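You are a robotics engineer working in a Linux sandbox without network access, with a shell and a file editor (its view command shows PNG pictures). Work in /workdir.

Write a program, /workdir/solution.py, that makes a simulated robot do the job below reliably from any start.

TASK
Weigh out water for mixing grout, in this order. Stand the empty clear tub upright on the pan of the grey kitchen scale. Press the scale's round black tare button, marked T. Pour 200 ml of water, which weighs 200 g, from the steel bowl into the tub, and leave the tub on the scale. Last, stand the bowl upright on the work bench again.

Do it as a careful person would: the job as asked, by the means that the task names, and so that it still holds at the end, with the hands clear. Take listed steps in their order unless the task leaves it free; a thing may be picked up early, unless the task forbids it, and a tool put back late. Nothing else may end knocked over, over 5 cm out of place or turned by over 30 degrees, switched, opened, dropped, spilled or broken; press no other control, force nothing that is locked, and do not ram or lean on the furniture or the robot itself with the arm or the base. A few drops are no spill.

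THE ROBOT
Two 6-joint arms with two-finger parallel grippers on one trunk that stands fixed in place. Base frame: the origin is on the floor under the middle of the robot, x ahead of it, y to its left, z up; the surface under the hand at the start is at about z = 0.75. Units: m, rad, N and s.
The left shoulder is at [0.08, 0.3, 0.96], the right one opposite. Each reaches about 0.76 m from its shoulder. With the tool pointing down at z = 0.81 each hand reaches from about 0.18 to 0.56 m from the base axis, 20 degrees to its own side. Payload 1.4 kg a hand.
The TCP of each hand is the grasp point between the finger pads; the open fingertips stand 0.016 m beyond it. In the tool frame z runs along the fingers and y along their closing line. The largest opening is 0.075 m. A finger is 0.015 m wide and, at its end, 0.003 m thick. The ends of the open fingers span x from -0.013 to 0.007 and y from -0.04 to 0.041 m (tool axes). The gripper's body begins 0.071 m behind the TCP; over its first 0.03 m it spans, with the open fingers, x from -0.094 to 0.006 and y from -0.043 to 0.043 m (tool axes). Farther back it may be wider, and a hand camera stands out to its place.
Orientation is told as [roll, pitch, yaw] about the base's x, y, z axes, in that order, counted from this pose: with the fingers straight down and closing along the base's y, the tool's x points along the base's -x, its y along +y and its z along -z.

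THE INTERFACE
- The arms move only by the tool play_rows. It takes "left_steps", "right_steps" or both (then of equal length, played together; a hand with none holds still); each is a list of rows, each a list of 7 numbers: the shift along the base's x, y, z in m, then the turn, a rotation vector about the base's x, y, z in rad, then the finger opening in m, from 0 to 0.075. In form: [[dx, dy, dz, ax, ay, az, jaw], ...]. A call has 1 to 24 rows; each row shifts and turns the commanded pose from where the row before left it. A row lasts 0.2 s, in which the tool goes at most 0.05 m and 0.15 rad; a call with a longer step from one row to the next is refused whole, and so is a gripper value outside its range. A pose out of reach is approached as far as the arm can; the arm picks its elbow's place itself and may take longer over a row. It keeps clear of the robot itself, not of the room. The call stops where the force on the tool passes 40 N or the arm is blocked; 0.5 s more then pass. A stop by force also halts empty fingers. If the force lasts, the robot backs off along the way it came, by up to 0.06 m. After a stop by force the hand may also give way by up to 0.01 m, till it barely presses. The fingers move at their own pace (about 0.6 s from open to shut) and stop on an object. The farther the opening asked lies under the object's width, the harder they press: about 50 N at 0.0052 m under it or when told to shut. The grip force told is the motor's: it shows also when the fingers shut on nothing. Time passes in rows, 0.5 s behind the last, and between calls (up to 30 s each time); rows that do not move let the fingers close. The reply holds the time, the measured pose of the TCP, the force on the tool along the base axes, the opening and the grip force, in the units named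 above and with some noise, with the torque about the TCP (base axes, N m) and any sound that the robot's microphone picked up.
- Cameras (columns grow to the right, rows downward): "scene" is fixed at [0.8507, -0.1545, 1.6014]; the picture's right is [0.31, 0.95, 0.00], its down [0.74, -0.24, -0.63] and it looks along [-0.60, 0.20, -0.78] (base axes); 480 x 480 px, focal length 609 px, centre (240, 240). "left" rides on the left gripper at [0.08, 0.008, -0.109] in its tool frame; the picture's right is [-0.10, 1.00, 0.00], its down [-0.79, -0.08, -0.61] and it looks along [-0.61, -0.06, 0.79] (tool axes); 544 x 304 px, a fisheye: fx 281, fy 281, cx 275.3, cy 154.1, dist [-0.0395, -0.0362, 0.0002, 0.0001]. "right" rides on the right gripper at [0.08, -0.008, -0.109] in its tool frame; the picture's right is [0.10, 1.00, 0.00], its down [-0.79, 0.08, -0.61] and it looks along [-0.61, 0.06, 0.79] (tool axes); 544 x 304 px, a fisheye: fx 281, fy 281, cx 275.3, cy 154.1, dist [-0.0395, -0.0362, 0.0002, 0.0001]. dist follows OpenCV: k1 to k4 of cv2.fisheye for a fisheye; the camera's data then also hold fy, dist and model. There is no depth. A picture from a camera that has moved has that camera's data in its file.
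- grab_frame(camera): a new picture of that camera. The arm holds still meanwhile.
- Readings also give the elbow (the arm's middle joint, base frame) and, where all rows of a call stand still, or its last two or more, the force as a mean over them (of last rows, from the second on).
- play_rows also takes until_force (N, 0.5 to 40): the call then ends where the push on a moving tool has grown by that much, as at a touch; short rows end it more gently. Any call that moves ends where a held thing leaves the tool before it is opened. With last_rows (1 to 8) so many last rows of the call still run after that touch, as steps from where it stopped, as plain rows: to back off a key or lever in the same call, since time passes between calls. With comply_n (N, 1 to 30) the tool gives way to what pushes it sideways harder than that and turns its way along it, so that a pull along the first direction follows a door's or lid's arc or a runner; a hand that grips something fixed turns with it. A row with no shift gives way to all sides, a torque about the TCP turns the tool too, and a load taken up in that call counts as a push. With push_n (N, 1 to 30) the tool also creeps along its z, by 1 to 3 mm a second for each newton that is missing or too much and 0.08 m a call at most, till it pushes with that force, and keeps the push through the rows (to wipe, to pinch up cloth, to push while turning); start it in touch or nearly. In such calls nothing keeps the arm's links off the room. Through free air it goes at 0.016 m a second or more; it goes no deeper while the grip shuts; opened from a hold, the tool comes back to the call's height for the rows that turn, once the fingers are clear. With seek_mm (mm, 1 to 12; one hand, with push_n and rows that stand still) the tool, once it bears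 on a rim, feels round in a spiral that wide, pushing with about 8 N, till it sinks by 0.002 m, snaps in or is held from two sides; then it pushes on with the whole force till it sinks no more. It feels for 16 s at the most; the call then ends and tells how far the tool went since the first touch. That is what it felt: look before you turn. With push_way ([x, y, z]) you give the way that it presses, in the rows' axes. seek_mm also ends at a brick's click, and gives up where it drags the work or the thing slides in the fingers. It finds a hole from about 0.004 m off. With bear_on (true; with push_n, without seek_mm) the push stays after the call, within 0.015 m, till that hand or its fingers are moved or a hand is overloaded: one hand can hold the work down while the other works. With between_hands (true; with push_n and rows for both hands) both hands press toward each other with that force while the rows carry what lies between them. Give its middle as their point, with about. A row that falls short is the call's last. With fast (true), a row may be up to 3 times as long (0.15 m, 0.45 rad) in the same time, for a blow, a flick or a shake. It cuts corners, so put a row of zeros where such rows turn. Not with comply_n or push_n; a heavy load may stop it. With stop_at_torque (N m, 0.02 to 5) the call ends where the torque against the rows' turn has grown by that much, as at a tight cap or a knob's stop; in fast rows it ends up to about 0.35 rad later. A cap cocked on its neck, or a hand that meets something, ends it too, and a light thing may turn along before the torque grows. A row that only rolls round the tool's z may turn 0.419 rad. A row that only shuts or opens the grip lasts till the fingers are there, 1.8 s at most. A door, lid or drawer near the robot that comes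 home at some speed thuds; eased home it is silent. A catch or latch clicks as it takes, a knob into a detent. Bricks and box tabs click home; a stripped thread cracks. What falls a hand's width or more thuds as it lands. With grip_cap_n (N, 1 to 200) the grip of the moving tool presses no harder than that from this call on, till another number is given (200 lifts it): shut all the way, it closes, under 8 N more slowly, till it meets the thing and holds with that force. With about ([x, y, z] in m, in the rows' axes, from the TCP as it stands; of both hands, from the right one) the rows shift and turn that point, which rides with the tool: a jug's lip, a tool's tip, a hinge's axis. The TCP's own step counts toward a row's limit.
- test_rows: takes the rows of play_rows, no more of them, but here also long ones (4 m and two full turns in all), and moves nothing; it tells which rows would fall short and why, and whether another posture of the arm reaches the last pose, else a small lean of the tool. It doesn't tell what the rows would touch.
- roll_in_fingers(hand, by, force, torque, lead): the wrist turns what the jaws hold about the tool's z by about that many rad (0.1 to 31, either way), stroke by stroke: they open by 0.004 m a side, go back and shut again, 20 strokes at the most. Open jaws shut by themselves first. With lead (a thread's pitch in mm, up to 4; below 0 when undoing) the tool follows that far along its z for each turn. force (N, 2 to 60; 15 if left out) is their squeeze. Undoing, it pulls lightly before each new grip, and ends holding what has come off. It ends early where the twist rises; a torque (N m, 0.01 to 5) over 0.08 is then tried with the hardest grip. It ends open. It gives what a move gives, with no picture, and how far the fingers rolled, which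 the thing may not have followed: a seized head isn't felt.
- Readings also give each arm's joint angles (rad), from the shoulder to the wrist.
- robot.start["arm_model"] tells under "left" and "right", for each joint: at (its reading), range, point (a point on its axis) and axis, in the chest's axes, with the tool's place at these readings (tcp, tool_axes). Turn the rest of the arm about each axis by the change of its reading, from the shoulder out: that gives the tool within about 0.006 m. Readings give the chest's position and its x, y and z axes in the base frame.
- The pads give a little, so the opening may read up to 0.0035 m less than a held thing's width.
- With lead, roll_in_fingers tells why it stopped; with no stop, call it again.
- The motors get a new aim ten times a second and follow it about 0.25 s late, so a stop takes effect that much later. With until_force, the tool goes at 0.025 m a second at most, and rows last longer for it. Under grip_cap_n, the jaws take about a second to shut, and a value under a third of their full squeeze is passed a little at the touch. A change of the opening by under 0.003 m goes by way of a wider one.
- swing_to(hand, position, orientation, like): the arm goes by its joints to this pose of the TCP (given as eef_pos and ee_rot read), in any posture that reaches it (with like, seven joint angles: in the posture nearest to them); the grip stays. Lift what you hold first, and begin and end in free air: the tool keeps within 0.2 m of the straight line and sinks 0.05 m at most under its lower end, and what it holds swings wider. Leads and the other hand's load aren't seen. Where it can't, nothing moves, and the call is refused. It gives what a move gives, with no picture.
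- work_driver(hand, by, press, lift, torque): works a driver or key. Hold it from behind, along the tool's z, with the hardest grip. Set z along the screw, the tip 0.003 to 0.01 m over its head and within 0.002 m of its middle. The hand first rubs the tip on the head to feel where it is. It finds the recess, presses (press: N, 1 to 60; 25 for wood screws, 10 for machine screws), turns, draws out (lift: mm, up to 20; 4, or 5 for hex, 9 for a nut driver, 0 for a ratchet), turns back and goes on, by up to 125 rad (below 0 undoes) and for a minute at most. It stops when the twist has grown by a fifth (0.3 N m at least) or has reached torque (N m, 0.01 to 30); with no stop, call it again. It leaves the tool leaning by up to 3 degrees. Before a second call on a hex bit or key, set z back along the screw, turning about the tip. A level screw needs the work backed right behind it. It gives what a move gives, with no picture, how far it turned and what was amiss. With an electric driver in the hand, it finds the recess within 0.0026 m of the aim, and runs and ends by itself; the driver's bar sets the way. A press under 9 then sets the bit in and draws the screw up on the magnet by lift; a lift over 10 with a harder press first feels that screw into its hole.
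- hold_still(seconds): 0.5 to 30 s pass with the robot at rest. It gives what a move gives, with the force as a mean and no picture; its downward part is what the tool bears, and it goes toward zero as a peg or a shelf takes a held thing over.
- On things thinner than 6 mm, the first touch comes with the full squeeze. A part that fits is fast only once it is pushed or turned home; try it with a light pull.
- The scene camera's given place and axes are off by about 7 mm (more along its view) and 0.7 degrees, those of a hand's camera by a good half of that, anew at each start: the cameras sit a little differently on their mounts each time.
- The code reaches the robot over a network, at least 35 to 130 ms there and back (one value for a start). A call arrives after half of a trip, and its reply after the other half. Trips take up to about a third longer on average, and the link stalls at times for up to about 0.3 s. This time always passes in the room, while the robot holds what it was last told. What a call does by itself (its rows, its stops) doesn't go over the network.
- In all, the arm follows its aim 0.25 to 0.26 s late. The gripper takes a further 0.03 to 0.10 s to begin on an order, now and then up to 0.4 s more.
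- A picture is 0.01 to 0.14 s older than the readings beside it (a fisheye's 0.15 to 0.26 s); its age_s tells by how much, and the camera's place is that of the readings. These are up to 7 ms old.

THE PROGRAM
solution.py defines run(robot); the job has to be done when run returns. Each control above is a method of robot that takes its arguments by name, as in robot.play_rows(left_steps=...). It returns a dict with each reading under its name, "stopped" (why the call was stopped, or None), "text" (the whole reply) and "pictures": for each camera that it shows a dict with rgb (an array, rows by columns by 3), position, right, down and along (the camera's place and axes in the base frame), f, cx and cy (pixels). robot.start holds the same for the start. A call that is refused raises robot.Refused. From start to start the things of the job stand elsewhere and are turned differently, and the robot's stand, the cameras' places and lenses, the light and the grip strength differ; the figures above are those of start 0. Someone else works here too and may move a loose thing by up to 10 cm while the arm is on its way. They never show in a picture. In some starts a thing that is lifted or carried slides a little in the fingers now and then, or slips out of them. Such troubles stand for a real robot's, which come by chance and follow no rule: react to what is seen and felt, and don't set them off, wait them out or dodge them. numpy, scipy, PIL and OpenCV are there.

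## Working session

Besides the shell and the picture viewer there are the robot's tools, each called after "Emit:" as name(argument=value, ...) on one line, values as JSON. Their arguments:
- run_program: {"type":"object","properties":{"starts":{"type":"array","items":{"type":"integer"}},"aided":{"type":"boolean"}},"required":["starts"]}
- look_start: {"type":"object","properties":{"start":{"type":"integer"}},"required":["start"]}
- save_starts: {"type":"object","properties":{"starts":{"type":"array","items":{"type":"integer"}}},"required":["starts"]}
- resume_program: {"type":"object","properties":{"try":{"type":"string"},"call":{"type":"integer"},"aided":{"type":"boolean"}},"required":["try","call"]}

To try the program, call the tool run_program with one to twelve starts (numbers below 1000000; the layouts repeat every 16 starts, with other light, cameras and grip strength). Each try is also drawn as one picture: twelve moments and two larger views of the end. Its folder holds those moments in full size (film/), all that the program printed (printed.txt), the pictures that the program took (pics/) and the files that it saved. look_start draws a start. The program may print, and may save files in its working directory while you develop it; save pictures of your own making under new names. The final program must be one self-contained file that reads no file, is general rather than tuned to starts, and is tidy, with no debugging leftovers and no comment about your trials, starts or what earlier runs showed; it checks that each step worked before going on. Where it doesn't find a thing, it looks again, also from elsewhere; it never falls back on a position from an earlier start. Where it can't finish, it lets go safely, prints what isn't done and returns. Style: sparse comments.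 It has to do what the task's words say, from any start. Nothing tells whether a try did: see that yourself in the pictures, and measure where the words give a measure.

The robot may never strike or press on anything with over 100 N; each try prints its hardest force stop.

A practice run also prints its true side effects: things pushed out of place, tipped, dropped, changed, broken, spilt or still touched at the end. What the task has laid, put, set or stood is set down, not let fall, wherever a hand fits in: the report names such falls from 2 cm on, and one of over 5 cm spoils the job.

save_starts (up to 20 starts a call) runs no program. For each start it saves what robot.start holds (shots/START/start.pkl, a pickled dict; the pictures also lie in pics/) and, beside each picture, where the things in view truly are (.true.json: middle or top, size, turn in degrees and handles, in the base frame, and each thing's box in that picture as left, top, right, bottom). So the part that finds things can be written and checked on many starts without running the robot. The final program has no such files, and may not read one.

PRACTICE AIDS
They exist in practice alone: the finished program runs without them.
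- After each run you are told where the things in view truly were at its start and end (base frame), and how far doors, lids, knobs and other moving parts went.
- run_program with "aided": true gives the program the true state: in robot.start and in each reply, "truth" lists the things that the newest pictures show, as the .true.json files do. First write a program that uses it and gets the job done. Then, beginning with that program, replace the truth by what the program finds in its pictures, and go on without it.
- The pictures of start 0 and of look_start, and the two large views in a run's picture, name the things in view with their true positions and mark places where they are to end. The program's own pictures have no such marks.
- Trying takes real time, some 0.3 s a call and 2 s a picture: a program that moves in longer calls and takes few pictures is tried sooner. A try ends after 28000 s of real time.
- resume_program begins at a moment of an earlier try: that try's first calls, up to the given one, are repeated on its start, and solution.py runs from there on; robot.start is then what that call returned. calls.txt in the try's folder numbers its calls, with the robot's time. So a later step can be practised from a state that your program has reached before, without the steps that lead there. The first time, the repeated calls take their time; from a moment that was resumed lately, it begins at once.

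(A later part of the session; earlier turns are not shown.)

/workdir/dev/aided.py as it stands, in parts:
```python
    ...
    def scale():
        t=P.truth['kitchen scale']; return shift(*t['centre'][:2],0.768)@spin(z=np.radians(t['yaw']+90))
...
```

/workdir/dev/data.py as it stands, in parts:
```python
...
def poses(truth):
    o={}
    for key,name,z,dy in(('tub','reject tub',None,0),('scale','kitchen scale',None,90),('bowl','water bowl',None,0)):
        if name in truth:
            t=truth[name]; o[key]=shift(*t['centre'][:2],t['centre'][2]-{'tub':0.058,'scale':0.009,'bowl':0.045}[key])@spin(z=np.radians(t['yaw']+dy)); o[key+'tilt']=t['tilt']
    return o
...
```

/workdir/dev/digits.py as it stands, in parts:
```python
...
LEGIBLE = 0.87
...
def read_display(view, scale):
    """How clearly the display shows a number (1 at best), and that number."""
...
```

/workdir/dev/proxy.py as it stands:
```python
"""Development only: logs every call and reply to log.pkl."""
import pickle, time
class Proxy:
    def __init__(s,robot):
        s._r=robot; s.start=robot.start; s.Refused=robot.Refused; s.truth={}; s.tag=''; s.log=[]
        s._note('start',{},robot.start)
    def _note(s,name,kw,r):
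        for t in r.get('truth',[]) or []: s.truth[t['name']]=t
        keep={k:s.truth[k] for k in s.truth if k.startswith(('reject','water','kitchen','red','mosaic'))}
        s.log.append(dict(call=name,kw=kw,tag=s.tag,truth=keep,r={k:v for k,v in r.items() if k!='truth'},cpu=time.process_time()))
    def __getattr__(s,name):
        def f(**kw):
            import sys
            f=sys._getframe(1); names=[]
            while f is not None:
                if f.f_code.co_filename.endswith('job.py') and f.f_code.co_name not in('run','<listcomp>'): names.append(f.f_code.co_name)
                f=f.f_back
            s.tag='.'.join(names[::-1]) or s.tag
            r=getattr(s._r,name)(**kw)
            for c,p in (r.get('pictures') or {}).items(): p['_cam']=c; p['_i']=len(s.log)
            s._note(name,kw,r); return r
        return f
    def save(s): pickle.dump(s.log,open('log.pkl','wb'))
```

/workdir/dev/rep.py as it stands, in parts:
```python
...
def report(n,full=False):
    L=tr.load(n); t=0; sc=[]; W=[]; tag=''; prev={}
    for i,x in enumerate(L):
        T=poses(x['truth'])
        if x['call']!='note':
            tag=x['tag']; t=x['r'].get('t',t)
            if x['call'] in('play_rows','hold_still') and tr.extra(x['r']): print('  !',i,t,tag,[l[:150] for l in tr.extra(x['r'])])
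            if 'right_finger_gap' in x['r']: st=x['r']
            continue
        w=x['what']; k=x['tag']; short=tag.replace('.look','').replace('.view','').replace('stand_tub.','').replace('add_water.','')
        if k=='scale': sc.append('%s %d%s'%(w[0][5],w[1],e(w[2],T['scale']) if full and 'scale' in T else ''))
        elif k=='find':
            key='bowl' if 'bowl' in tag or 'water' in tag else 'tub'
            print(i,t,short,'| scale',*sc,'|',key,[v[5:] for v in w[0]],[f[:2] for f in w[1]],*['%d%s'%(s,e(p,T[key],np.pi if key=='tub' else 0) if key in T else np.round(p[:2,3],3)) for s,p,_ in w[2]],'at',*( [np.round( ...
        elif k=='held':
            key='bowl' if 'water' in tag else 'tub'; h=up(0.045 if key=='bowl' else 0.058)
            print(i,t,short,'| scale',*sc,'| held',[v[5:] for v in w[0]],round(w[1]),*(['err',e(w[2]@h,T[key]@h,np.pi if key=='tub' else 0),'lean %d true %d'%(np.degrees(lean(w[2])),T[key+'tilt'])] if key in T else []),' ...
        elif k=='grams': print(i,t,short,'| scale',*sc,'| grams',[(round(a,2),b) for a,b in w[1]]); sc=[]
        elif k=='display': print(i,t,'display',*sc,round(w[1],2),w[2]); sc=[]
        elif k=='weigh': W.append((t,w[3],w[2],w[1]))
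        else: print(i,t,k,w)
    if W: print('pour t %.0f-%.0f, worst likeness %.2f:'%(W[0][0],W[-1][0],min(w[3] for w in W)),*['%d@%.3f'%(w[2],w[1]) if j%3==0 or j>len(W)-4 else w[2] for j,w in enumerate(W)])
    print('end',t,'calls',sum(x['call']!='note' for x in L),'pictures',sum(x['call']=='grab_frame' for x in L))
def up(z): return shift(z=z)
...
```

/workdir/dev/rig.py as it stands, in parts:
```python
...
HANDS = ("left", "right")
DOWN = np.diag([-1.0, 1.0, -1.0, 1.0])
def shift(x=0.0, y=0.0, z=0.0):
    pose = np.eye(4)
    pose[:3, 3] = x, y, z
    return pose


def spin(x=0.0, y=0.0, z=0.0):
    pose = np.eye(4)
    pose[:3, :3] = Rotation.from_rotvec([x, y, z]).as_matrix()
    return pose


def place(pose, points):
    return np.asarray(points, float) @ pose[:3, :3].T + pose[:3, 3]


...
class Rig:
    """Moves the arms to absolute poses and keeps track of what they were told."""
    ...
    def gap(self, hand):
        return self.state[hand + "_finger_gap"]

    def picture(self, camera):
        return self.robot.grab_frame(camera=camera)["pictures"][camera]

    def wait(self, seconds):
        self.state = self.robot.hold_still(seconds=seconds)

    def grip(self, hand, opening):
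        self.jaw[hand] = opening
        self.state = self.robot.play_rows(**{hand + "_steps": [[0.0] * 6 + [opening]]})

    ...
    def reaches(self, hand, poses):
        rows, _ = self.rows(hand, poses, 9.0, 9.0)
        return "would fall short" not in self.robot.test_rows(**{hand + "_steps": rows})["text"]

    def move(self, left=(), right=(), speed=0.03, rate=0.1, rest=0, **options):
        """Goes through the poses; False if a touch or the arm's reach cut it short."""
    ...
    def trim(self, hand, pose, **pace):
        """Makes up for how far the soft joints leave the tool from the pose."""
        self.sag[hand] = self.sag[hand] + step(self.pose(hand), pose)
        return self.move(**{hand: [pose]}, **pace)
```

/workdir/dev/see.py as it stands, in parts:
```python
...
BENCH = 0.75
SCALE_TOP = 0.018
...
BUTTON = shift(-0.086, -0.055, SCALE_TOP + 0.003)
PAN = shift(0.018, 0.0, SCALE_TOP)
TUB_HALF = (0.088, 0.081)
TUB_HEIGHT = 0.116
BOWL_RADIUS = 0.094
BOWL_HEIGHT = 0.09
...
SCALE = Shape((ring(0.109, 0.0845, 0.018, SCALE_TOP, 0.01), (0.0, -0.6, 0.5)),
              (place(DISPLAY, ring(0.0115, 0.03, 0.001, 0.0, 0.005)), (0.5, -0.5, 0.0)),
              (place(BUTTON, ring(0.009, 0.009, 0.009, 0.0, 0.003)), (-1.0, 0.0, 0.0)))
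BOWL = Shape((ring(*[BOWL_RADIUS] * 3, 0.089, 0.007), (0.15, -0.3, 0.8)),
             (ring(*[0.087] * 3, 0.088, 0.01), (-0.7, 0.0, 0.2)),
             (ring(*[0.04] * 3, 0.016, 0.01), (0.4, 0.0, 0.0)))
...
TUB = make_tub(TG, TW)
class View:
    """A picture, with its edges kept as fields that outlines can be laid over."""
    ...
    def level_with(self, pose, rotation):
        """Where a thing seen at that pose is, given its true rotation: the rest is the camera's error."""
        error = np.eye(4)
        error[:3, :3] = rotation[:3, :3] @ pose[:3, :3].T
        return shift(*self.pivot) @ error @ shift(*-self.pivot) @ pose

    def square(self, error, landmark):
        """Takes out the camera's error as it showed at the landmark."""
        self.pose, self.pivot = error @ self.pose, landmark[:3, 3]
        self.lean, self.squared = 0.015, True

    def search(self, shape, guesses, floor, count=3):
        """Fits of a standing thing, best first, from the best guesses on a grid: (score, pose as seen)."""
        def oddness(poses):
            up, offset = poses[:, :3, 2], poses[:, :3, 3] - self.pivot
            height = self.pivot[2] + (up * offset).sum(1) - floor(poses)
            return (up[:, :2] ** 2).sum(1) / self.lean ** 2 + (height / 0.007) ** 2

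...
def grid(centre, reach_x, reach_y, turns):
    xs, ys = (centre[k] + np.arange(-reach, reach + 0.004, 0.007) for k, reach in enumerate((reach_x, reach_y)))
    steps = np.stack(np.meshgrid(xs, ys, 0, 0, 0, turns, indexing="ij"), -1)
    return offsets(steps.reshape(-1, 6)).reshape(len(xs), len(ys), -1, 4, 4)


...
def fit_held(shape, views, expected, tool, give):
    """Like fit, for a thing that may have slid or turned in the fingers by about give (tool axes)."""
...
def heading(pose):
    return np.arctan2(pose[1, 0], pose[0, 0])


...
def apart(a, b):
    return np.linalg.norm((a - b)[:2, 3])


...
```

View /workdir/pics/v.png

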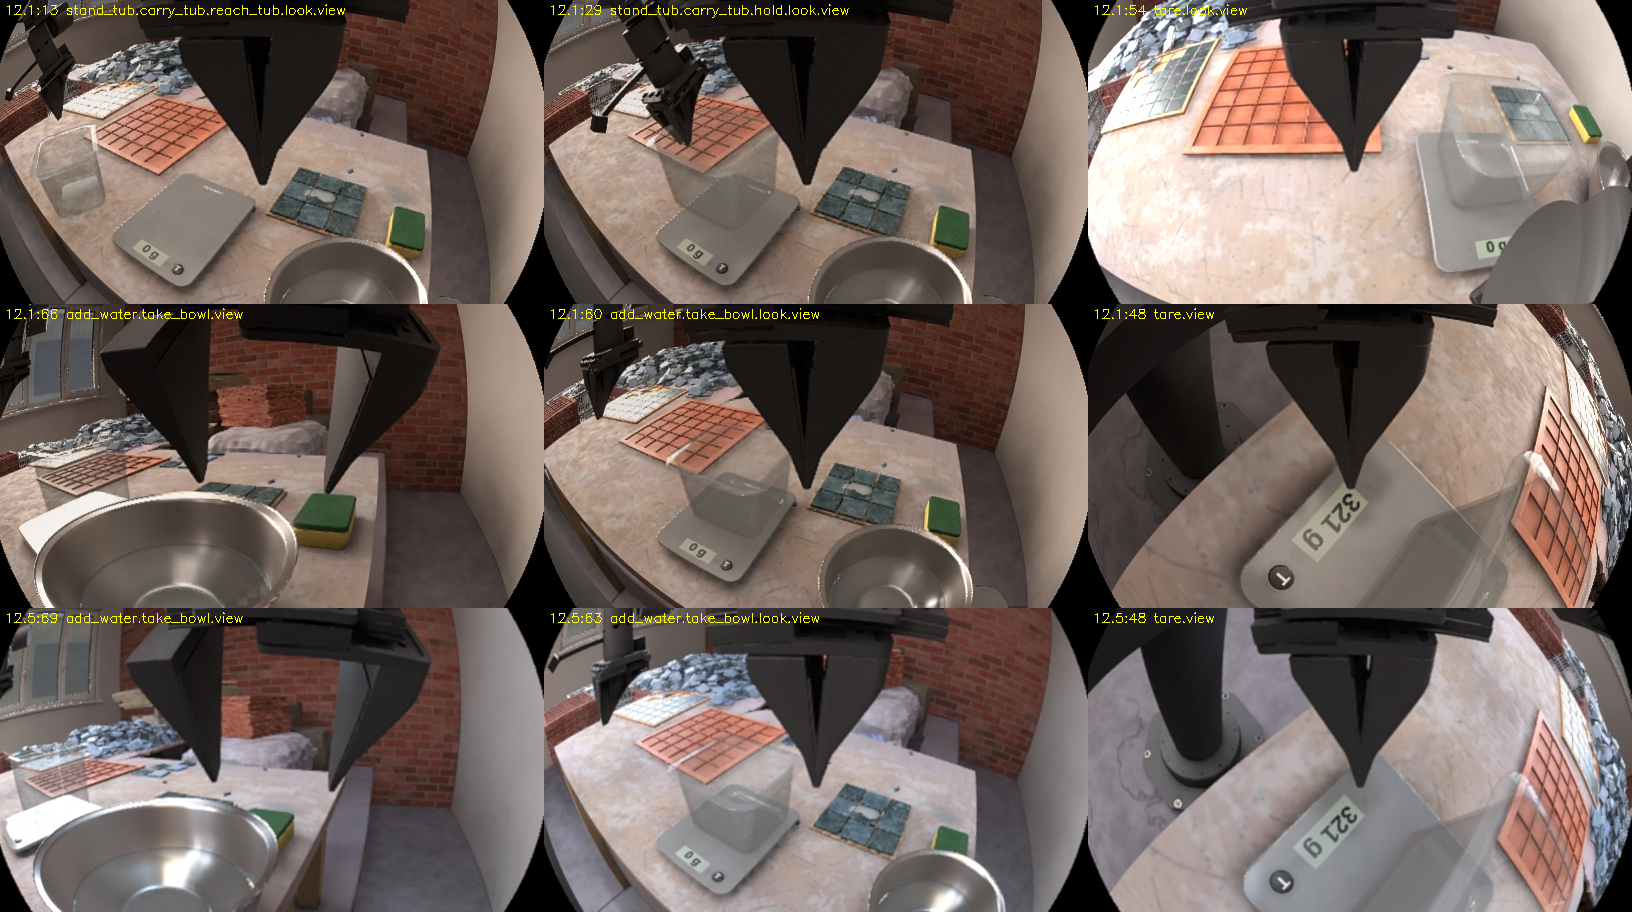

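```bash
cd /workdir/dev; cat > job.py <<'E'
import numpy as np
from rig import *
from see import *
from digits import *

TARGET = 200
SURE_SCALE, SURE_TUB, SURE_BOWL = 70, 55, 55
ANY_TURN = np.arange(0, np.pi, np.pi / 20)
TUB_SLIP = (0.02, 0.008, 0.012, 0.08, 0.2, 0.07)
BOWL_SLIP = (0.01, 0.006, 0.006, 0.1, 0.15, 0.06)

# Tool poses, told from the scale or its button.
RIGHT_WATCH = shift(-0.13, -0.21, 0.28) @ spin(z=0.3) @ spin(y=-0.35) @ DOWN
LEFT_WATCH = shift(-0.09, 0.21, 0.22) @ DOWN
READING_POSES = (shift(-0.1, 0.17, 0.13) @ DOWN, shift(-0.09, 0.18, 0.22) @ DOWN,
                 shift(-0.03, 0.22, 0.13) @ DOWN, shift(-0.15, 0.12, 0.17) @ spin(y=-0.2) @ DOWN)
PRESS = spin(y=-0.48) @ spin(z=2.1) @ DOWN @ shift(z=-0.016)


class Stuck(Exception):
    """The job can't go on."""


class Upset(Exception):
    """Something has moved or slipped; the job can go on after a fresh look."""


def up(z):
    return shift(z=z)


def standing(pose, z):
    return shift(pose[0, 3], pose[1, 3], z) @ spin(z=heading(pose))


def note(*words):
    pass


class Job:
    def __init__(self, robot):
        self.rig = Rig(robot)
        self.scale = None
        self.scene_error = None
        self.tub = shift(0.4, 0.25, BENCH)
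        self.bowl = shift(0.4, -0.3, BENCH)
        self.tared = False
        self.water = 0

    # Looking

    def view(self, camera):
        if camera != "scene":
            return View(self.rig.picture(camera), self.rig.pose(camera))
        view = View(self.rig.picture(camera))
        if self.scene_error is not None:
            view.square(self.scene_error, self.scale)
        return view

    def sight_scale(self, view, sure=SURE_SCALE):
        if self.scale is None:
            guesses = grid((0.48, 0.0), 0.2, 0.25, np.arange(-0.6, 0.61, 0.1))
        else:
            guesses = grid(self.scale[:2, 3], 0.12, 0.12, heading(self.scale) + np.arange(-0.5, 0.51, 0.1))
        score, pose = view.search(SCALE, guesses, on_bench)[0]
        note("scale", view, score, pose)
        return (score, pose) if score > sure else (0.0, None)

    def look(self, *cameras):
        """New views. The scale is found afresh, and each camera that shows it is squared with its place."""
        views = [self.view(camera) for camera in cameras]
        sights = [(view, *self.sight_scale(view)) for view in views]
        sights = [(view, score - 60, pose) for view, score, pose in sights if pose is not None]
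        if sights:
            turn = spin(z=np.average([heading(pose) for _, _, pose in sights],
                                     weights=[trust * (1 if view.on_hand else 20) for view, trust, _ in sights]))
            spot = np.average([view.level_with(pose, turn)[:2, 3] for view, _, pose in sights], axis=0,
                              weights=[trust * (10 if view.squared else 1) for view, trust, _ in sights])
            fresh = shift(*spot, BENCH) @ turn
            slack = 0.008 if any(view.squared for view, _, _ in sights) else 0.025
            if self.scale is None or max(apart(fresh, self.scale), 0.15 * abs(heading(fresh) - heading(self.scale))) > slack:
                self.scale = fresh
        for view, trust, pose in sights:
            if not view.squared:
                error = self.scale @ np.linalg.inv(pose)
                view.square(error, self.scale)
                if not view.on_hand and trust > 35:
                    self.scene_error = error
        return views

    def floor(self, poses):
        """Height of what things at these poses stand on: the bench or the scale."""
        spots = place(np.linalg.inv(self.scale), poses[..., :3, 3])
        return BENCH + SCALE_TOP * ((np.abs(spots[..., 0]) < 0.11) & (np.abs(spots[..., 1]) < 0.085))

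    def find(self, shape, views, around, reach=0.13):
        """Where the views best agree that the thing stands; None if they are not sure of any place."""
        sure, turns = (SURE_TUB, ANY_TURN) if shape is TUB else (SURE_BOWL, [0.0])
        noise, guesses = 0.6 * sure, grid(around[:2, 3], reach, reach, turns)
        fits = [[(max(score - noise, 0), view.level_with(pose, spin(z=heading(pose))), view.squared)
                 for score, pose in view.search(shape, guesses, self.floor, 4)] for view in views]
        groups = [[near[0] for others in fits if (near := [f for f in others if apart(f[1], pose) < 0.03])]
                  for own in fits for _, pose, _ in own]
        group = max(groups, key=lambda group: sum(trust for trust, _, _ in group))
        note("find", views, [[round(f[0] + noise) for f in own] for own in fits], [(g[0] + noise, *g[1:]) for g in group])
        if noise + sum(trust for trust, _, _ in group) < sure:
            return None
        best = max(group, key=lambda found: found[0])[1].copy()
        best[:2, 3] = np.average([pose[:2, 3] for _, pose, _ in group], axis=0,
                                 weights=[trust ** 2 * (1 if squared else 0.2) for trust, _, squared in group])
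        return standing(best, self.floor(best))

    def survey(self, shape, around):
        """Looks for a thing from one place after another."""
        for left, right in (((0.3, 0.43), (0.32, -0.25)), ((0.3, 0.12), (0.27, -0.45)),
                            ((0.4, 0.3), (0.36, -0.1)), ((0.24, 0.33), (0.26, -0.33))):
            self.rise()
            self.rig.move(left=[shift(*left, 0.98) @ DOWN],
                          right=[shift(*right, 1.03) @ spin(z=0.3) @ spin(y=-0.35) @ DOWN], rest=1)
            views = self.look("scene", "left", "right")
            if self.scale is not None and (pose := self.find(shape, views, around, 0.22)) is not None:
                return pose
        raise Stuck("the %s can't be found" % ("scale" if self.scale is None else "tub" if shape is TUB else "bowl"))

    def rise(self):
        """Takes both empty hands straight up, clear of everything; their next move shuts the fingers."""
        rig = self.rig
        rig.sag = {hand: np.zeros(6) for hand in HANDS}
        low = {hand: [up(0.95 - aim[2, 3]) @ aim] for hand, aim in rig.aim.items() if aim[2, 3] < 0.94}
        if low:
            rig.move(**low, speed=0.02)
        rig.jaw = dict.fromkeys(HANDS, 0.0)

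    def watch(self):
        """Both hands stand back, and all three cameras look at the scale."""
        self.rise()
        self.rig.move(left=[self.scale @ LEFT_WATCH], right=[self.scale @ RIGHT_WATCH], rest=1)
        return self.look("scene", "left", "right")

    def grams(self, views):
        readings = [read_display(view, self.scale) for view in views]
        note("grams", views, readings)
        likeness, grams = max(readings)
        return grams if likeness > LEGIBLE else self.face_display()[1]

    def face_display(self):
        """Takes the left camera to where it reads the display well: the scale's pose as seen, and the grams."""
        for legible in (LEGIBLE + 0.05, LEGIBLE):
            for pose in READING_POSES:
                self.rig.move(left=[self.scale @ pose], rest=1)
                view = self.view("left")
                _, seen = self.sight_scale(view)
                if seen is not None:
                    likeness, grams = read_display(view, seen)
                    note("display", view, likeness, grams)
                    if likeness > legible:
                        return seen, grams
        raise Stuck("the display can't be read")

    def regard(self, hand, shape, hold, *cameras):
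        """The hold (the tool's pose told from the thing), measured anew if the cameras can."""
        if self.rig.gap(hand) < 0.004:
            raise Upset("the %s slipped out of the fingers" % ("tub" if shape is TUB else "bowl"))
        views = [view for view in self.look(*cameras) if view.squared]
        give, sure = (TUB_SLIP, SURE_TUB) if shape is TUB else (BOWL_SLIP, SURE_BOWL)
        if views:
            tool = self.rig.pose(hand)
            score, pose = fit_held(shape, views, tool @ np.linalg.inv(hold), tool, give)
            note("held", views, score, pose, tool @ np.linalg.inv(hold))
            if score > sure:
                return np.linalg.inv(pose) @ tool
        return hold

    # The tub

    def tub_on_pan(self, views):
        tub = self.find(TUB, views, self.tub)
        self.tub = tub if tub is not None else self.survey(TUB, self.tub)
        return apart(self.tub, self.scale @ PAN) < 0.018

    def stand_tub(self):
        if self.scale is None:
            self.tub = self.survey(TUB, self.tub)
        elif self.tub_on_pan(self.watch()):
            return
        self.tared = False
        self.carry_tub()
        views = self.watch()
        if not self.tub_on_pan(views):
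            raise Upset("the tub doesn't stand on the pan")

    def tub_grip(self):
        """A hold on the wall that faces left, and the tub's pose on the pan with that wall to the left."""
        astray = np.abs((heading(self.tub) + np.arange(4) * np.pi / 2 - 1.4 + np.pi) % (2 * np.pi) - np.pi)
        for side in np.argsort(astray)[:2]:
            for pitch in (-0.4, -0.15):
                turn = spin(z=(side - 1) * np.pi / 2)
                wall = turn @ shift(0, TUB_HALF[side % 2] - 0.012, TUB_HEIGHT - 0.035)
                hold = wall @ spin(x=-0.15) @ spin(y=pitch) @ DOWN
                if self.rig.reaches("left", [up(0.11) @ self.tub @ hold, self.tub @ hold]):
                    return hold, PAN @ turn.T
        raise Stuck("the tub is out of reach")

    def reach_tub(self):
        """Puts the open fingers astride a wall, after a last look from just above it."""
        rig = self.rig
        for _ in range(4):
            hold, _ = self.tub_grip()
            rig.jaw["left"] = 0.075
            rig.move(left=[up(0.11) @ self.tub @ hold, up(0.08) @ self.tub @ hold],
                     right=[self.scale @ RIGHT_WATCH], rest=1)
            before, tub = self.tub, self.find(TUB, self.look("scene", "right"), self.tub)
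            self.tub = tub if tub is not None else self.survey(TUB, self.tub)
            turned = (heading(self.tub) - heading(before) + np.pi / 4) % (np.pi / 2) - np.pi / 4
            if tub is not None and apart(tub, before) < 0.015 and abs(turned) < 0.15:
                hold, on_pan = self.tub_grip()
                rig.move(left=[up(0.07) @ self.tub @ hold, self.tub @ hold], speed=0.012, rest=1)
                return hold, on_pan
            rig.move(left=[up(0.02) @ rig.aim["left"]])
        raise Upset("the tub doesn't stay where it was seen")

    def carry_tub(self):
        rig = self.rig
        hold, on_pan = self.reach_tub()
        rig.grip("left", 0.0)
        try:
            lifted = standing(self.tub, BENCH + 0.065)
            rig.move(left=[lifted @ hold], speed=0.012, rest=1)
            rig.trim("left", lifted @ hold, speed=0.012, rest=1)
            hold = self.regard("left", TUB, hold, "scene", "right")
            rig.move(left=[lifted @ hold, up(0.045) @ self.scale @ on_pan @ hold], speed=0.018, rest=1)
            self.tub = self.scale @ on_pan
            hold = self.regard("left", TUB, hold, "scene", "right")
            self.tub = self.scale @ on_pan
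            rig.move(left=[up(0.035) @ self.tub @ hold], speed=0.012, rest=1)
            rig.trim("left", up(0.035) @ self.tub @ hold, speed=0.012)
            rig.sag["left"][2] = 0.0
            rig.move(left=[up(-0.008) @ self.tub @ hold], speed=0.005, rest=1)
        finally:
            rig.grip("left", 0.06)

    # The tare button

    def tare(self):
        rig = self.rig
        button = self.scale @ BUTTON
        way_in = [button @ shift(-0.02, -0.04, 0.19) @ spin(y=-0.3) @ spin(z=1.2) @ DOWN,
                  button @ shift(-0.02, 0.03, 0.13) @ PRESS, button @ shift(-0.01, 0.04, 0.06) @ PRESS]
        rig.move(right=way_in, rest=1)
        for aside in ((0, 0), (-0.006, 0), (0, -0.006), (0, 0.006)):
            view = self.view("right")
            _, seen = self.sight_scale(view, 55)
            if seen is None or apart(seen, self.scale) > 0.04:
                break
            button[:3, 3] = (view.level_with(seen, self.scale) @ BUTTON)[:3, 3]
            clicked = self.press(button @ shift(*aside))
            rig.move(right=[up(0.02) @ button @ PRESS, way_in[-1]], speed=0.015, rest=1)
            if clicked:
                break
        rig.sag["right"] = np.zeros(6)
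        rig.move(right=way_in[1::-1])
        views = self.watch()
        self.tared = abs(self.grams(views)) <= 1
        if not self.tared:
            raise Upset("the scale isn't tared")
        return views

    def press(self, button):
        rig = self.rig
        above = up(0.018) @ button @ PRESS
        rig.move(right=[up(0.012) @ above, above], speed=0.012, rest=1)
        rig.sag["right"][:3] += (above - rig.pose("right"))[:3, 3]
        rig.move(right=[up(-0.006) @ above], speed=0.006)
        for depth in (0.002, 0.005, 0.008, 0.012, 0.016):
            rig.move(right=[up(-depth) @ button @ PRESS], speed=0.005)
            if "click" in rig.state["text"]:
                return True
        return False

    # The bowl

    def bowl_grip(self):
        """The bowl's pose, turned so that it is gripped on its right, and the hold there."""
        for turn, pitch in ((0.26, -0.65), (0.6, -0.65), (0.6, -0.4), (0.0, -0.65), (0.9, -0.4)):
            hold = shift(0, -0.087, BOWL_HEIGHT - 0.025) @ spin(x=0.17) @ spin(y=pitch) @ DOWN
            bowl = shift(*self.bowl[:3, 3]) @ spin(z=turn)
            if self.rig.reaches("right", [up(0.12) @ bowl @ hold, up(-0.01) @ bowl @ hold]):
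                return bowl, hold
        raise Stuck("the bowl is out of reach")

    def take_bowl(self, views):
        rig = self.rig
        bowl = self.find(BOWL, views, self.bowl, 0.22)
        for _ in range(4):
            self.bowl = bowl if bowl is not None else self.survey(BOWL, self.bowl)
            self.bowl, hold = self.bowl_grip()
            rig.jaw["right"] = 0.065
            looking = self.bowl @ shift(-0.025, -0.087, BOWL_HEIGHT + 0.06) @ spin(x=0.17) @ spin(y=-0.25) @ DOWN
            rig.move(right=[up(0.04) @ looking, looking], rest=1)
            view = self.view("right")
            score, seen = view.search(BOWL, grid(self.bowl[:2, 3], 0.13, 0.13, [0.0]), on_bench)[0]
            note("find", [view], [[round(score)]], [(score, view.level_with(seen, spin(z=heading(seen))), False)])
            bowl = view.level_with(seen, spin(z=heading(seen))) if score > SURE_BOWL else None
            if bowl is not None and apart(bowl, self.bowl) < 0.03:
                self.bowl[:3, 3] = bowl[:3, 3]
                rig.move(right=[up(0.06) @ self.bowl @ hold], speed=0.02)
                rig.move(right=[self.bowl @ hold], speed=0.01, rest=1)
                rig.grip("right", 0.0)
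                if rig.gap("right") > 0.004:
                    return hold
                rig.grip("right", 0.065)
                rig.move(right=[up(0.09) @ self.bowl @ hold], speed=0.02)
        raise Upset("the bowl can't be gripped")

    def bring(self, bowl, hold, speed=0.012):
        """Carries the bowl gently to that pose."""
        rig = self.rig
        rig.move(right=[bowl @ hold], speed=speed, rate=0.03, rest=1)
        if rig.gap("right") < 0.004:
            raise Upset("the bowl slipped out of the fingers")
        rig.trim("right", bowl @ hold, speed=0.006, rate=0.02, rest=1)

    def pouring(self, tilt):
        """The bowl's pose with its lip over the tub; the lip comes down as the bowl tilts."""
        rim = shift(*self.tub[:3, 3]) @ up(TUB_HEIGHT) @ spin(z=heading(self.scale) + 0.26)
        lip = rim @ shift(0, -0.015, max(0.055, 0.135 - 0.12 * tilt))
        return lip @ spin(x=-tilt) @ shift(0, -BOWL_RADIUS, -BOWL_HEIGHT)

    def add_water(self, views):
        rig = self.rig
        hold = self.take_bowl(views)
        home = standing(self.bowl, BENCH)
        try:
            self.bring(up(0.045) @ home, hold, 0.006)
            hold = self.regard("right", BOWL, hold, "scene")
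            self.bring(up(0.18) @ home, hold)
            self.bring(up(0.01) @ self.pouring(0.0), hold)
            tub = self.find(TUB, self.look("left"), self.tub)
            if tub is not None and apart(tub, self.tub) > 0.025:
                raise Upset("the tub has been moved")
            hold = self.regard("right", BOWL, hold, "scene")
            self.bring(self.pouring(0.0), hold)
            self.pour(hold)
        finally:
            if rig.gap("right") > 0.004:
                self.bring(up(0.18) @ home, hold)
                self.bring(up(0.04) @ home, hold)
                hold = self.regard("right", BOWL, hold, "scene")
                self.bring(up(0.025) @ home, hold, 0.006)
                rig.sag["right"] = np.zeros(6)
                rig.move(right=[up(-0.004) @ home @ hold], speed=0.004, rate=0.015, rest=1)
            rig.grip("right", 0.05)

    def pour(self, hold):
        """Tilts the bowl by the display. The last grams follow a pause, as only a reading at rest is true."""
        rig = self.rig
        seen, grams = self.face_display()
        if abs(grams - self.water) > 3:
            raise Upset("the scale's reading has changed")
        tilt = 0.0

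        def tip(to, pace=0.03):
            nonlocal tilt
            way = np.linspace(tilt, to, max(int(np.ceil(abs(to - tilt) / pace)), 1) + 1)[1:]
            rig.move(right=[self.pouring(angle) @ hold for angle in way], speed=0.02)
            tilt = to

        def weigh():
            for _ in range(3):
                view = self.view("left")
                likeness, grams = read_display(view, seen)
                note("weigh", view, likeness, grams, tilt)
                if likeness > LEGIBLE:
                    return grams
            raise Upset("the display can't be read")

        def trickle(goal, first_step, fastest):
            past = [(rig.state["t"] - 1.0, self.water)] * 2
            while tilt < 1.5:
                grams, now = weigh(), rig.state["t"]
                flow = max(grams - past[-2][1], 0) / (now - past[-2][0])
                past.append((now, grams))
                if grams + 0.9 * flow >= goal:
                    return
                wanted = np.clip((goal - grams) / 3, 2.5 if goal == TARGET else 7.0, fastest)
                more = np.clip(0.0008 * wanted + 0.001 * (wanted - flow), -0.03, 0.018)
                tip(tilt + (first_step if grams < self.water + 2 else more))
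            raise Stuck("the bowl holds too little water")

        try:
            tip(0.4)
            rig.trim("right", self.pouring(tilt) @ hold, speed=0.006, rate=0.02)
            for _ in range(6):
                if self.water < TARGET - 40:
                    trickle(TARGET - 4, 0.03, 16.0)
                else:
                    trickle(TARGET, 0.008, 6.0)
                last = tilt
                tip(last - 0.12, 0.06)
                rig.wait(2.0)
                self.water = weigh()
                if self.water >= TARGET - 2:
                    break
                tip(last - 0.015)
        finally:
            tip(0.0)

    def work(self):
        self.stand_tub()
        views = self.watch() if self.tared else self.tare()
        self.water = self.grams(views)
        if self.water < TARGET - 4:
            self.add_water(views)
            views = self.watch()
        print("The scale shows %d g." % self.grams(views))


def run(robot):
    job = Job(robot)
    for _ in range(6):
        try:
            return job.work()
        except Upset as why:
            trouble = why
            note("upset", str(why))
        except Stuck as why:
            trouble = why
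            break
    job.rise()
    print("Not done:", trouble)
E
python3 - <<'E'
s=open('/workdir/dev/see.py').read()
s=s.replace("(height / 0.007) ** 2","(height / (0.01 if self.on_hand and not self.squared else 0.006)) ** 2")
open('/workdir/dev/see.py','w').write(s)
s=open('/workdir/dev/proxy.py').read()
s=s.replace("cpu=time.process_time()","cpu=time.process_time(),wall=time.time()")
open('/workdir/dev/proxy.py','w').write(s)
s=open('/workdir/dev/rep.py').read()
s=s.replace("key='bowl' if 'bowl' in tag or 'water' in tag else 'tub'","key=min([k for k in('tub','bowl') if k in T],key=lambda k:apart(T[k],w[2][0][1]))")
s=s.replace("short=tag.replace(","short=tag.replace('work.','').replace(")
s=s.replace("    print('end',t,","    C=[x for x in L if 'wall' in x]; ph={}\n    for a,b in zip(C,C[1:]): k=('pour' if '.pour' in b['tag'] else 'rest')+('pic' if b['call']=='grab_frame' else ''); ph[k]=ph.get(k,0)+b['wall']-a['wall']\n    print({k:round(v) for k,v in ph.items()},'end',t,")
open('/workdir/dev/rep.py','w').write(s)
E
python3 -c "import job"
```

```text
(no output)
```

Emit:
run_program(starts=[13,3,4,24], aided=true)

```text
start 13: the program ran to its end; ended at 265 s after 155 calls; force stops 0; side effects: none; picture: runs/013_start13/film.png
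truly, at the start (base frame, m): reject tub middle [0.353, 0.166, 0.808], turned 106.0 degrees; kitchen scale pan top [0.438, -0.07, 0.768], turned -90.0 degrees; kitchen scale tare button middle [0.334, -0.125, 0.769], slid to -0.0 (shut 0.0, open 0.002); water bowl middle [0.336, -0.299, 0.795], turned -6.0 degrees; work bench top [0.598, 0.137, 0.75], turned -90.0 degrees; sponge middle [0.565, -0.425, 0.766]; mosaic sample board middle [0.595, -0.255, 0.756], turned -90.0 degrees; kitchen scale middle [0.42, -0.07, 0.759], turned -90.0 degrees; red cover mould middle [0.668, 0.235, 0.754], turned -90.0 degrees; marble tile middle [0.637, 0.489, 0.756], turned 97.0 degrees; marble tile middle [0.631, 0.54, 0.756], turned 7.0 degrees; marble tile middle [0.688, 0.495, 0.756], turned 97.0 degrees; marble tile middle [0.625, 0.591, 0.756], turned -83.0 degrees; marble tile middle [0.681, 0.546, 0.756], turned 97.0 degrees; marble tile middle [0.739, 0.501, 0.756], turned 7.0 degrees; marble tile middle [0.675, 0.597, 0.756], turned 97.0 degrees
truly, at the end (base frame, m): reject tub middle [0.439, -0.077, 0.826], turned 90.0 degrees; kitchen scale pan top [0.438, -0.07, 0.768], turned -90.0 degrees; kitchen scale tare button middle [0.334, -0.125, 0.769], slid to -0.0 (shut 0.0, open 0.002); water bowl middle [0.332, -0.305, 0.795], turned -5.0 degrees; work bench top [0.598, 0.137, 0.75], turned -90.0 degrees; kitchen scale middle [0.42, -0.07, 0.759], turned -90.0 degrees; sponge middle [0.565, -0.425, 0.766]; mosaic sample board middle [0.595, -0.255, 0.756], turned -90.0 degrees; red cover mould middle [0.668, 0.235, 0.754], turned -90.0 degrees
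truly, parts that move: kitchen scale tare button slides from 0 (shut) to 2 (open) mm: -0 at the start, -0 to 0.8 on the way, -0 at the end
The scale shows 201 g.

start 3: the program ran to its end; ended at 177 s after 78 calls; force stops 0; side effects: water bowl tipped; spilled 301 ml or g; spilled 26 ml, which were soaked up; something was spilt; picture: runs/013_start3/film.png
truly, at the start (base frame, m): reject tub middle [0.337, 0.205, 0.808], turned 121.0 degrees; kitchen scale pan top [0.438, -0.02, 0.768], turned -90.0 degrees; kitchen scale tare button middle [0.334, -0.075, 0.769], slid to -0.0 (shut 0.0, open 0.002); water bowl middle [0.357, -0.229, 0.795], turned 171.0 degrees; work bench top [0.598, 0.187, 0.75], turned -90.0 degrees; sponge middle [0.565, -0.375, 0.766]; mosaic sample board middle [0.595, -0.205, 0.756], turned -90.0 degrees; marble chip middle [0.515, -0.1, 0.752], turned 120.0 degrees; red cover mould middle [0.668, 0.285, 0.754], turned -90.0 degrees; kitchen scale middle [0.42, -0.02, 0.759], turned -90.0 degrees; marble chip middle [0.725, -0.235, 0.752], turned -20.0 degrees; marble tile middle [0.637, 0.539, 0.756], turned 97.0 degrees; marble tile middle [0.631, 0.59, 0.756], turned 7.0 degrees; marble tile middle [0.688, 0.545, 0.756], turned 97.0 degrees; marble tile middle [0.625, 0.641, 0.756], turned -83.0 degrees; marble tile middle [0.681, 0.596, 0.756], turned 97.0 degrees
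truly, at the end (base frame, m): reject tub middle [0.444, -0.031, 0.826], turned 90.0 degrees; kitchen scale pan top [0.438, -0.02, 0.768], turned -90.0 degrees; kitchen scale tare button middle [0.334, -0.075, 0.769], slid to -0.0 (shut 0.0, open 0.002); water bowl middle [0.418, -0.306, 0.81], turned 175.0 degrees; work bench top [0.598, 0.187, 0.75], turned -90.0 degrees; sponge middle [0.565, -0.375, 0.766]; kitchen scale middle [0.42, -0.02, 0.759], turned -90.0 degrees
truly, parts that move: kitchen scale tare button slides from 0 (shut) to 2 (open) mm: -0 at the start, -0 to 0.8 on the way, -0 at the end
Not done: the bowl can't be found

start 4: the program ran to its end; ended at 211 s after 136 calls; force stops 0; side effects: none; picture: runs/013_start4/film.png
truly, at the start (base frame, m): reject tub middle [0.455, 0.301, 0.808], turned 71.0 degrees; kitchen scale pan top [0.538, -0.02, 0.768], turned -90.0 degrees; kitchen scale tare button middle [0.434, -0.075, 0.769], slid to -0.0 (shut 0.0, open 0.002); water bowl middle [0.423, -0.332, 0.795], turned 175.0 degrees; work bench top [0.698, 0.187, 0.75], turned -90.0 degrees; sponge middle [0.665, -0.375, 0.766]; kitchen scale middle [0.52, -0.02, 0.759], turned -90.0 degrees; mosaic sample board middle [0.695, -0.205, 0.756], turned -90.0 degrees; red cover mould middle [0.768, 0.285, 0.754], turned -90.0 degrees; marble tile middle [0.737, 0.539, 0.756], turned 97.0 degrees
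truly, at the end (base frame, m): reject tub middle [0.547, -0.026, 0.826], turned 89.0 degrees; kitchen scale pan top [0.538, -0.02, 0.768], turned -90.0 degrees; kitchen scale tare button middle [0.434, -0.075, 0.769], slid to -0.0 (shut 0.0, open 0.002); water bowl middle [0.42, -0.345, 0.795], turned -180.0 degrees; work bench top [0.698, 0.187, 0.75], turned -90.0 degrees; kitchen scale middle [0.52, -0.02, 0.759], turned -90.0 degrees; sponge middle [0.665, -0.375, 0.766]; mosaic sample board middle [0.695, -0.205, 0.756], turned -90.0 degrees; red cover mould middle [0.768, 0.285, 0.754], turned -90.0 degrees
truly, parts that move: kitchen scale tare button slides from 0 (shut) to 2 (open) mm: -0 at the start, -0 to 0.8 on the way, -0 at the end
The scale shows 199 g.

start 24: the program ran to its end; ended at 466 s after 210 calls; force stops 0; side effects: spilled 368 ml or g; spilled 20 ml, which were soaked up; something was spilt; picture: runs/013_start24/film.png
truly, at the start (base frame, m): reject tub middle [0.309, 0.18, 0.808], turned 90.0 degrees; kitchen scale pan top [0.438, -0.02, 0.768], turned -90.0 degrees; kitchen scale tare button middle [0.334, -0.075, 0.769], slid to -0.0 (shut 0.0, open 0.002); water bowl middle [0.367, -0.269, 0.795], turned -28.0 degrees; work bench top [0.598, 0.187, 0.75], turned -90.0 degrees; sponge middle [0.565, -0.375, 0.766]; mosaic sample board middle [0.595, -0.205, 0.756], turned -90.0 degrees; marble chip middle [0.515, -0.1, 0.752], turned 120.0 degrees; red cover mould middle [0.668, 0.285, 0.754], turned -90.0 degrees; kitchen scale middle [0.42, -0.02, 0.759], turned -90.0 degrees; marble chip middle [0.725, -0.235, 0.752], turned -20.0 degrees; marble tile middle [0.637, 0.539, 0.756], turned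 97.0 degrees; marble tile middle [0.631, 0.59, 0.756], turned 7.0 degrees; marble tile middle [0.688, 0.545, 0.756], turned 97.0 degrees; marble tile middle [0.625, 0.641, 0.756], turned -83.0 degrees; marble tile middle [0.681, 0.596, 0.756], turned 97.0 degrees
truly, at the end (base frame, m): reject tub middle [0.449, -0.029, 0.826], turned 91.0 degrees; kitchen scale pan top [0.438, -0.02, 0.768], turned -90.0 degrees; kitchen scale tare button middle [0.334, -0.075, 0.769], slid to -0.0 (shut 0.0, open 0.002); water bowl middle [0.415, -0.398, 0.795], turned -23.0 degrees; work bench top [0.598, 0.187, 0.75], turned -90.0 degrees; sponge middle [0.565, -0.375, 0.766]; kitchen scale middle [0.42, -0.02, 0.759], turned -90.0 degrees; mosaic sample board middle [0.595, -0.205, 0.756], turned -90.0 degrees; red cover mould middle [0.668, 0.285, 0.754], turned -90.0 degrees; marble chip middle [0.725, -0.235, 0.752], turned -20.0 degrees
truly, parts that move: kitchen scale tare button slides from 0 (shut) to 2 (open) mm: -0 at the start, -0 to 1.4 on the way, -0 at the end
Not done: the tub has been moved
```

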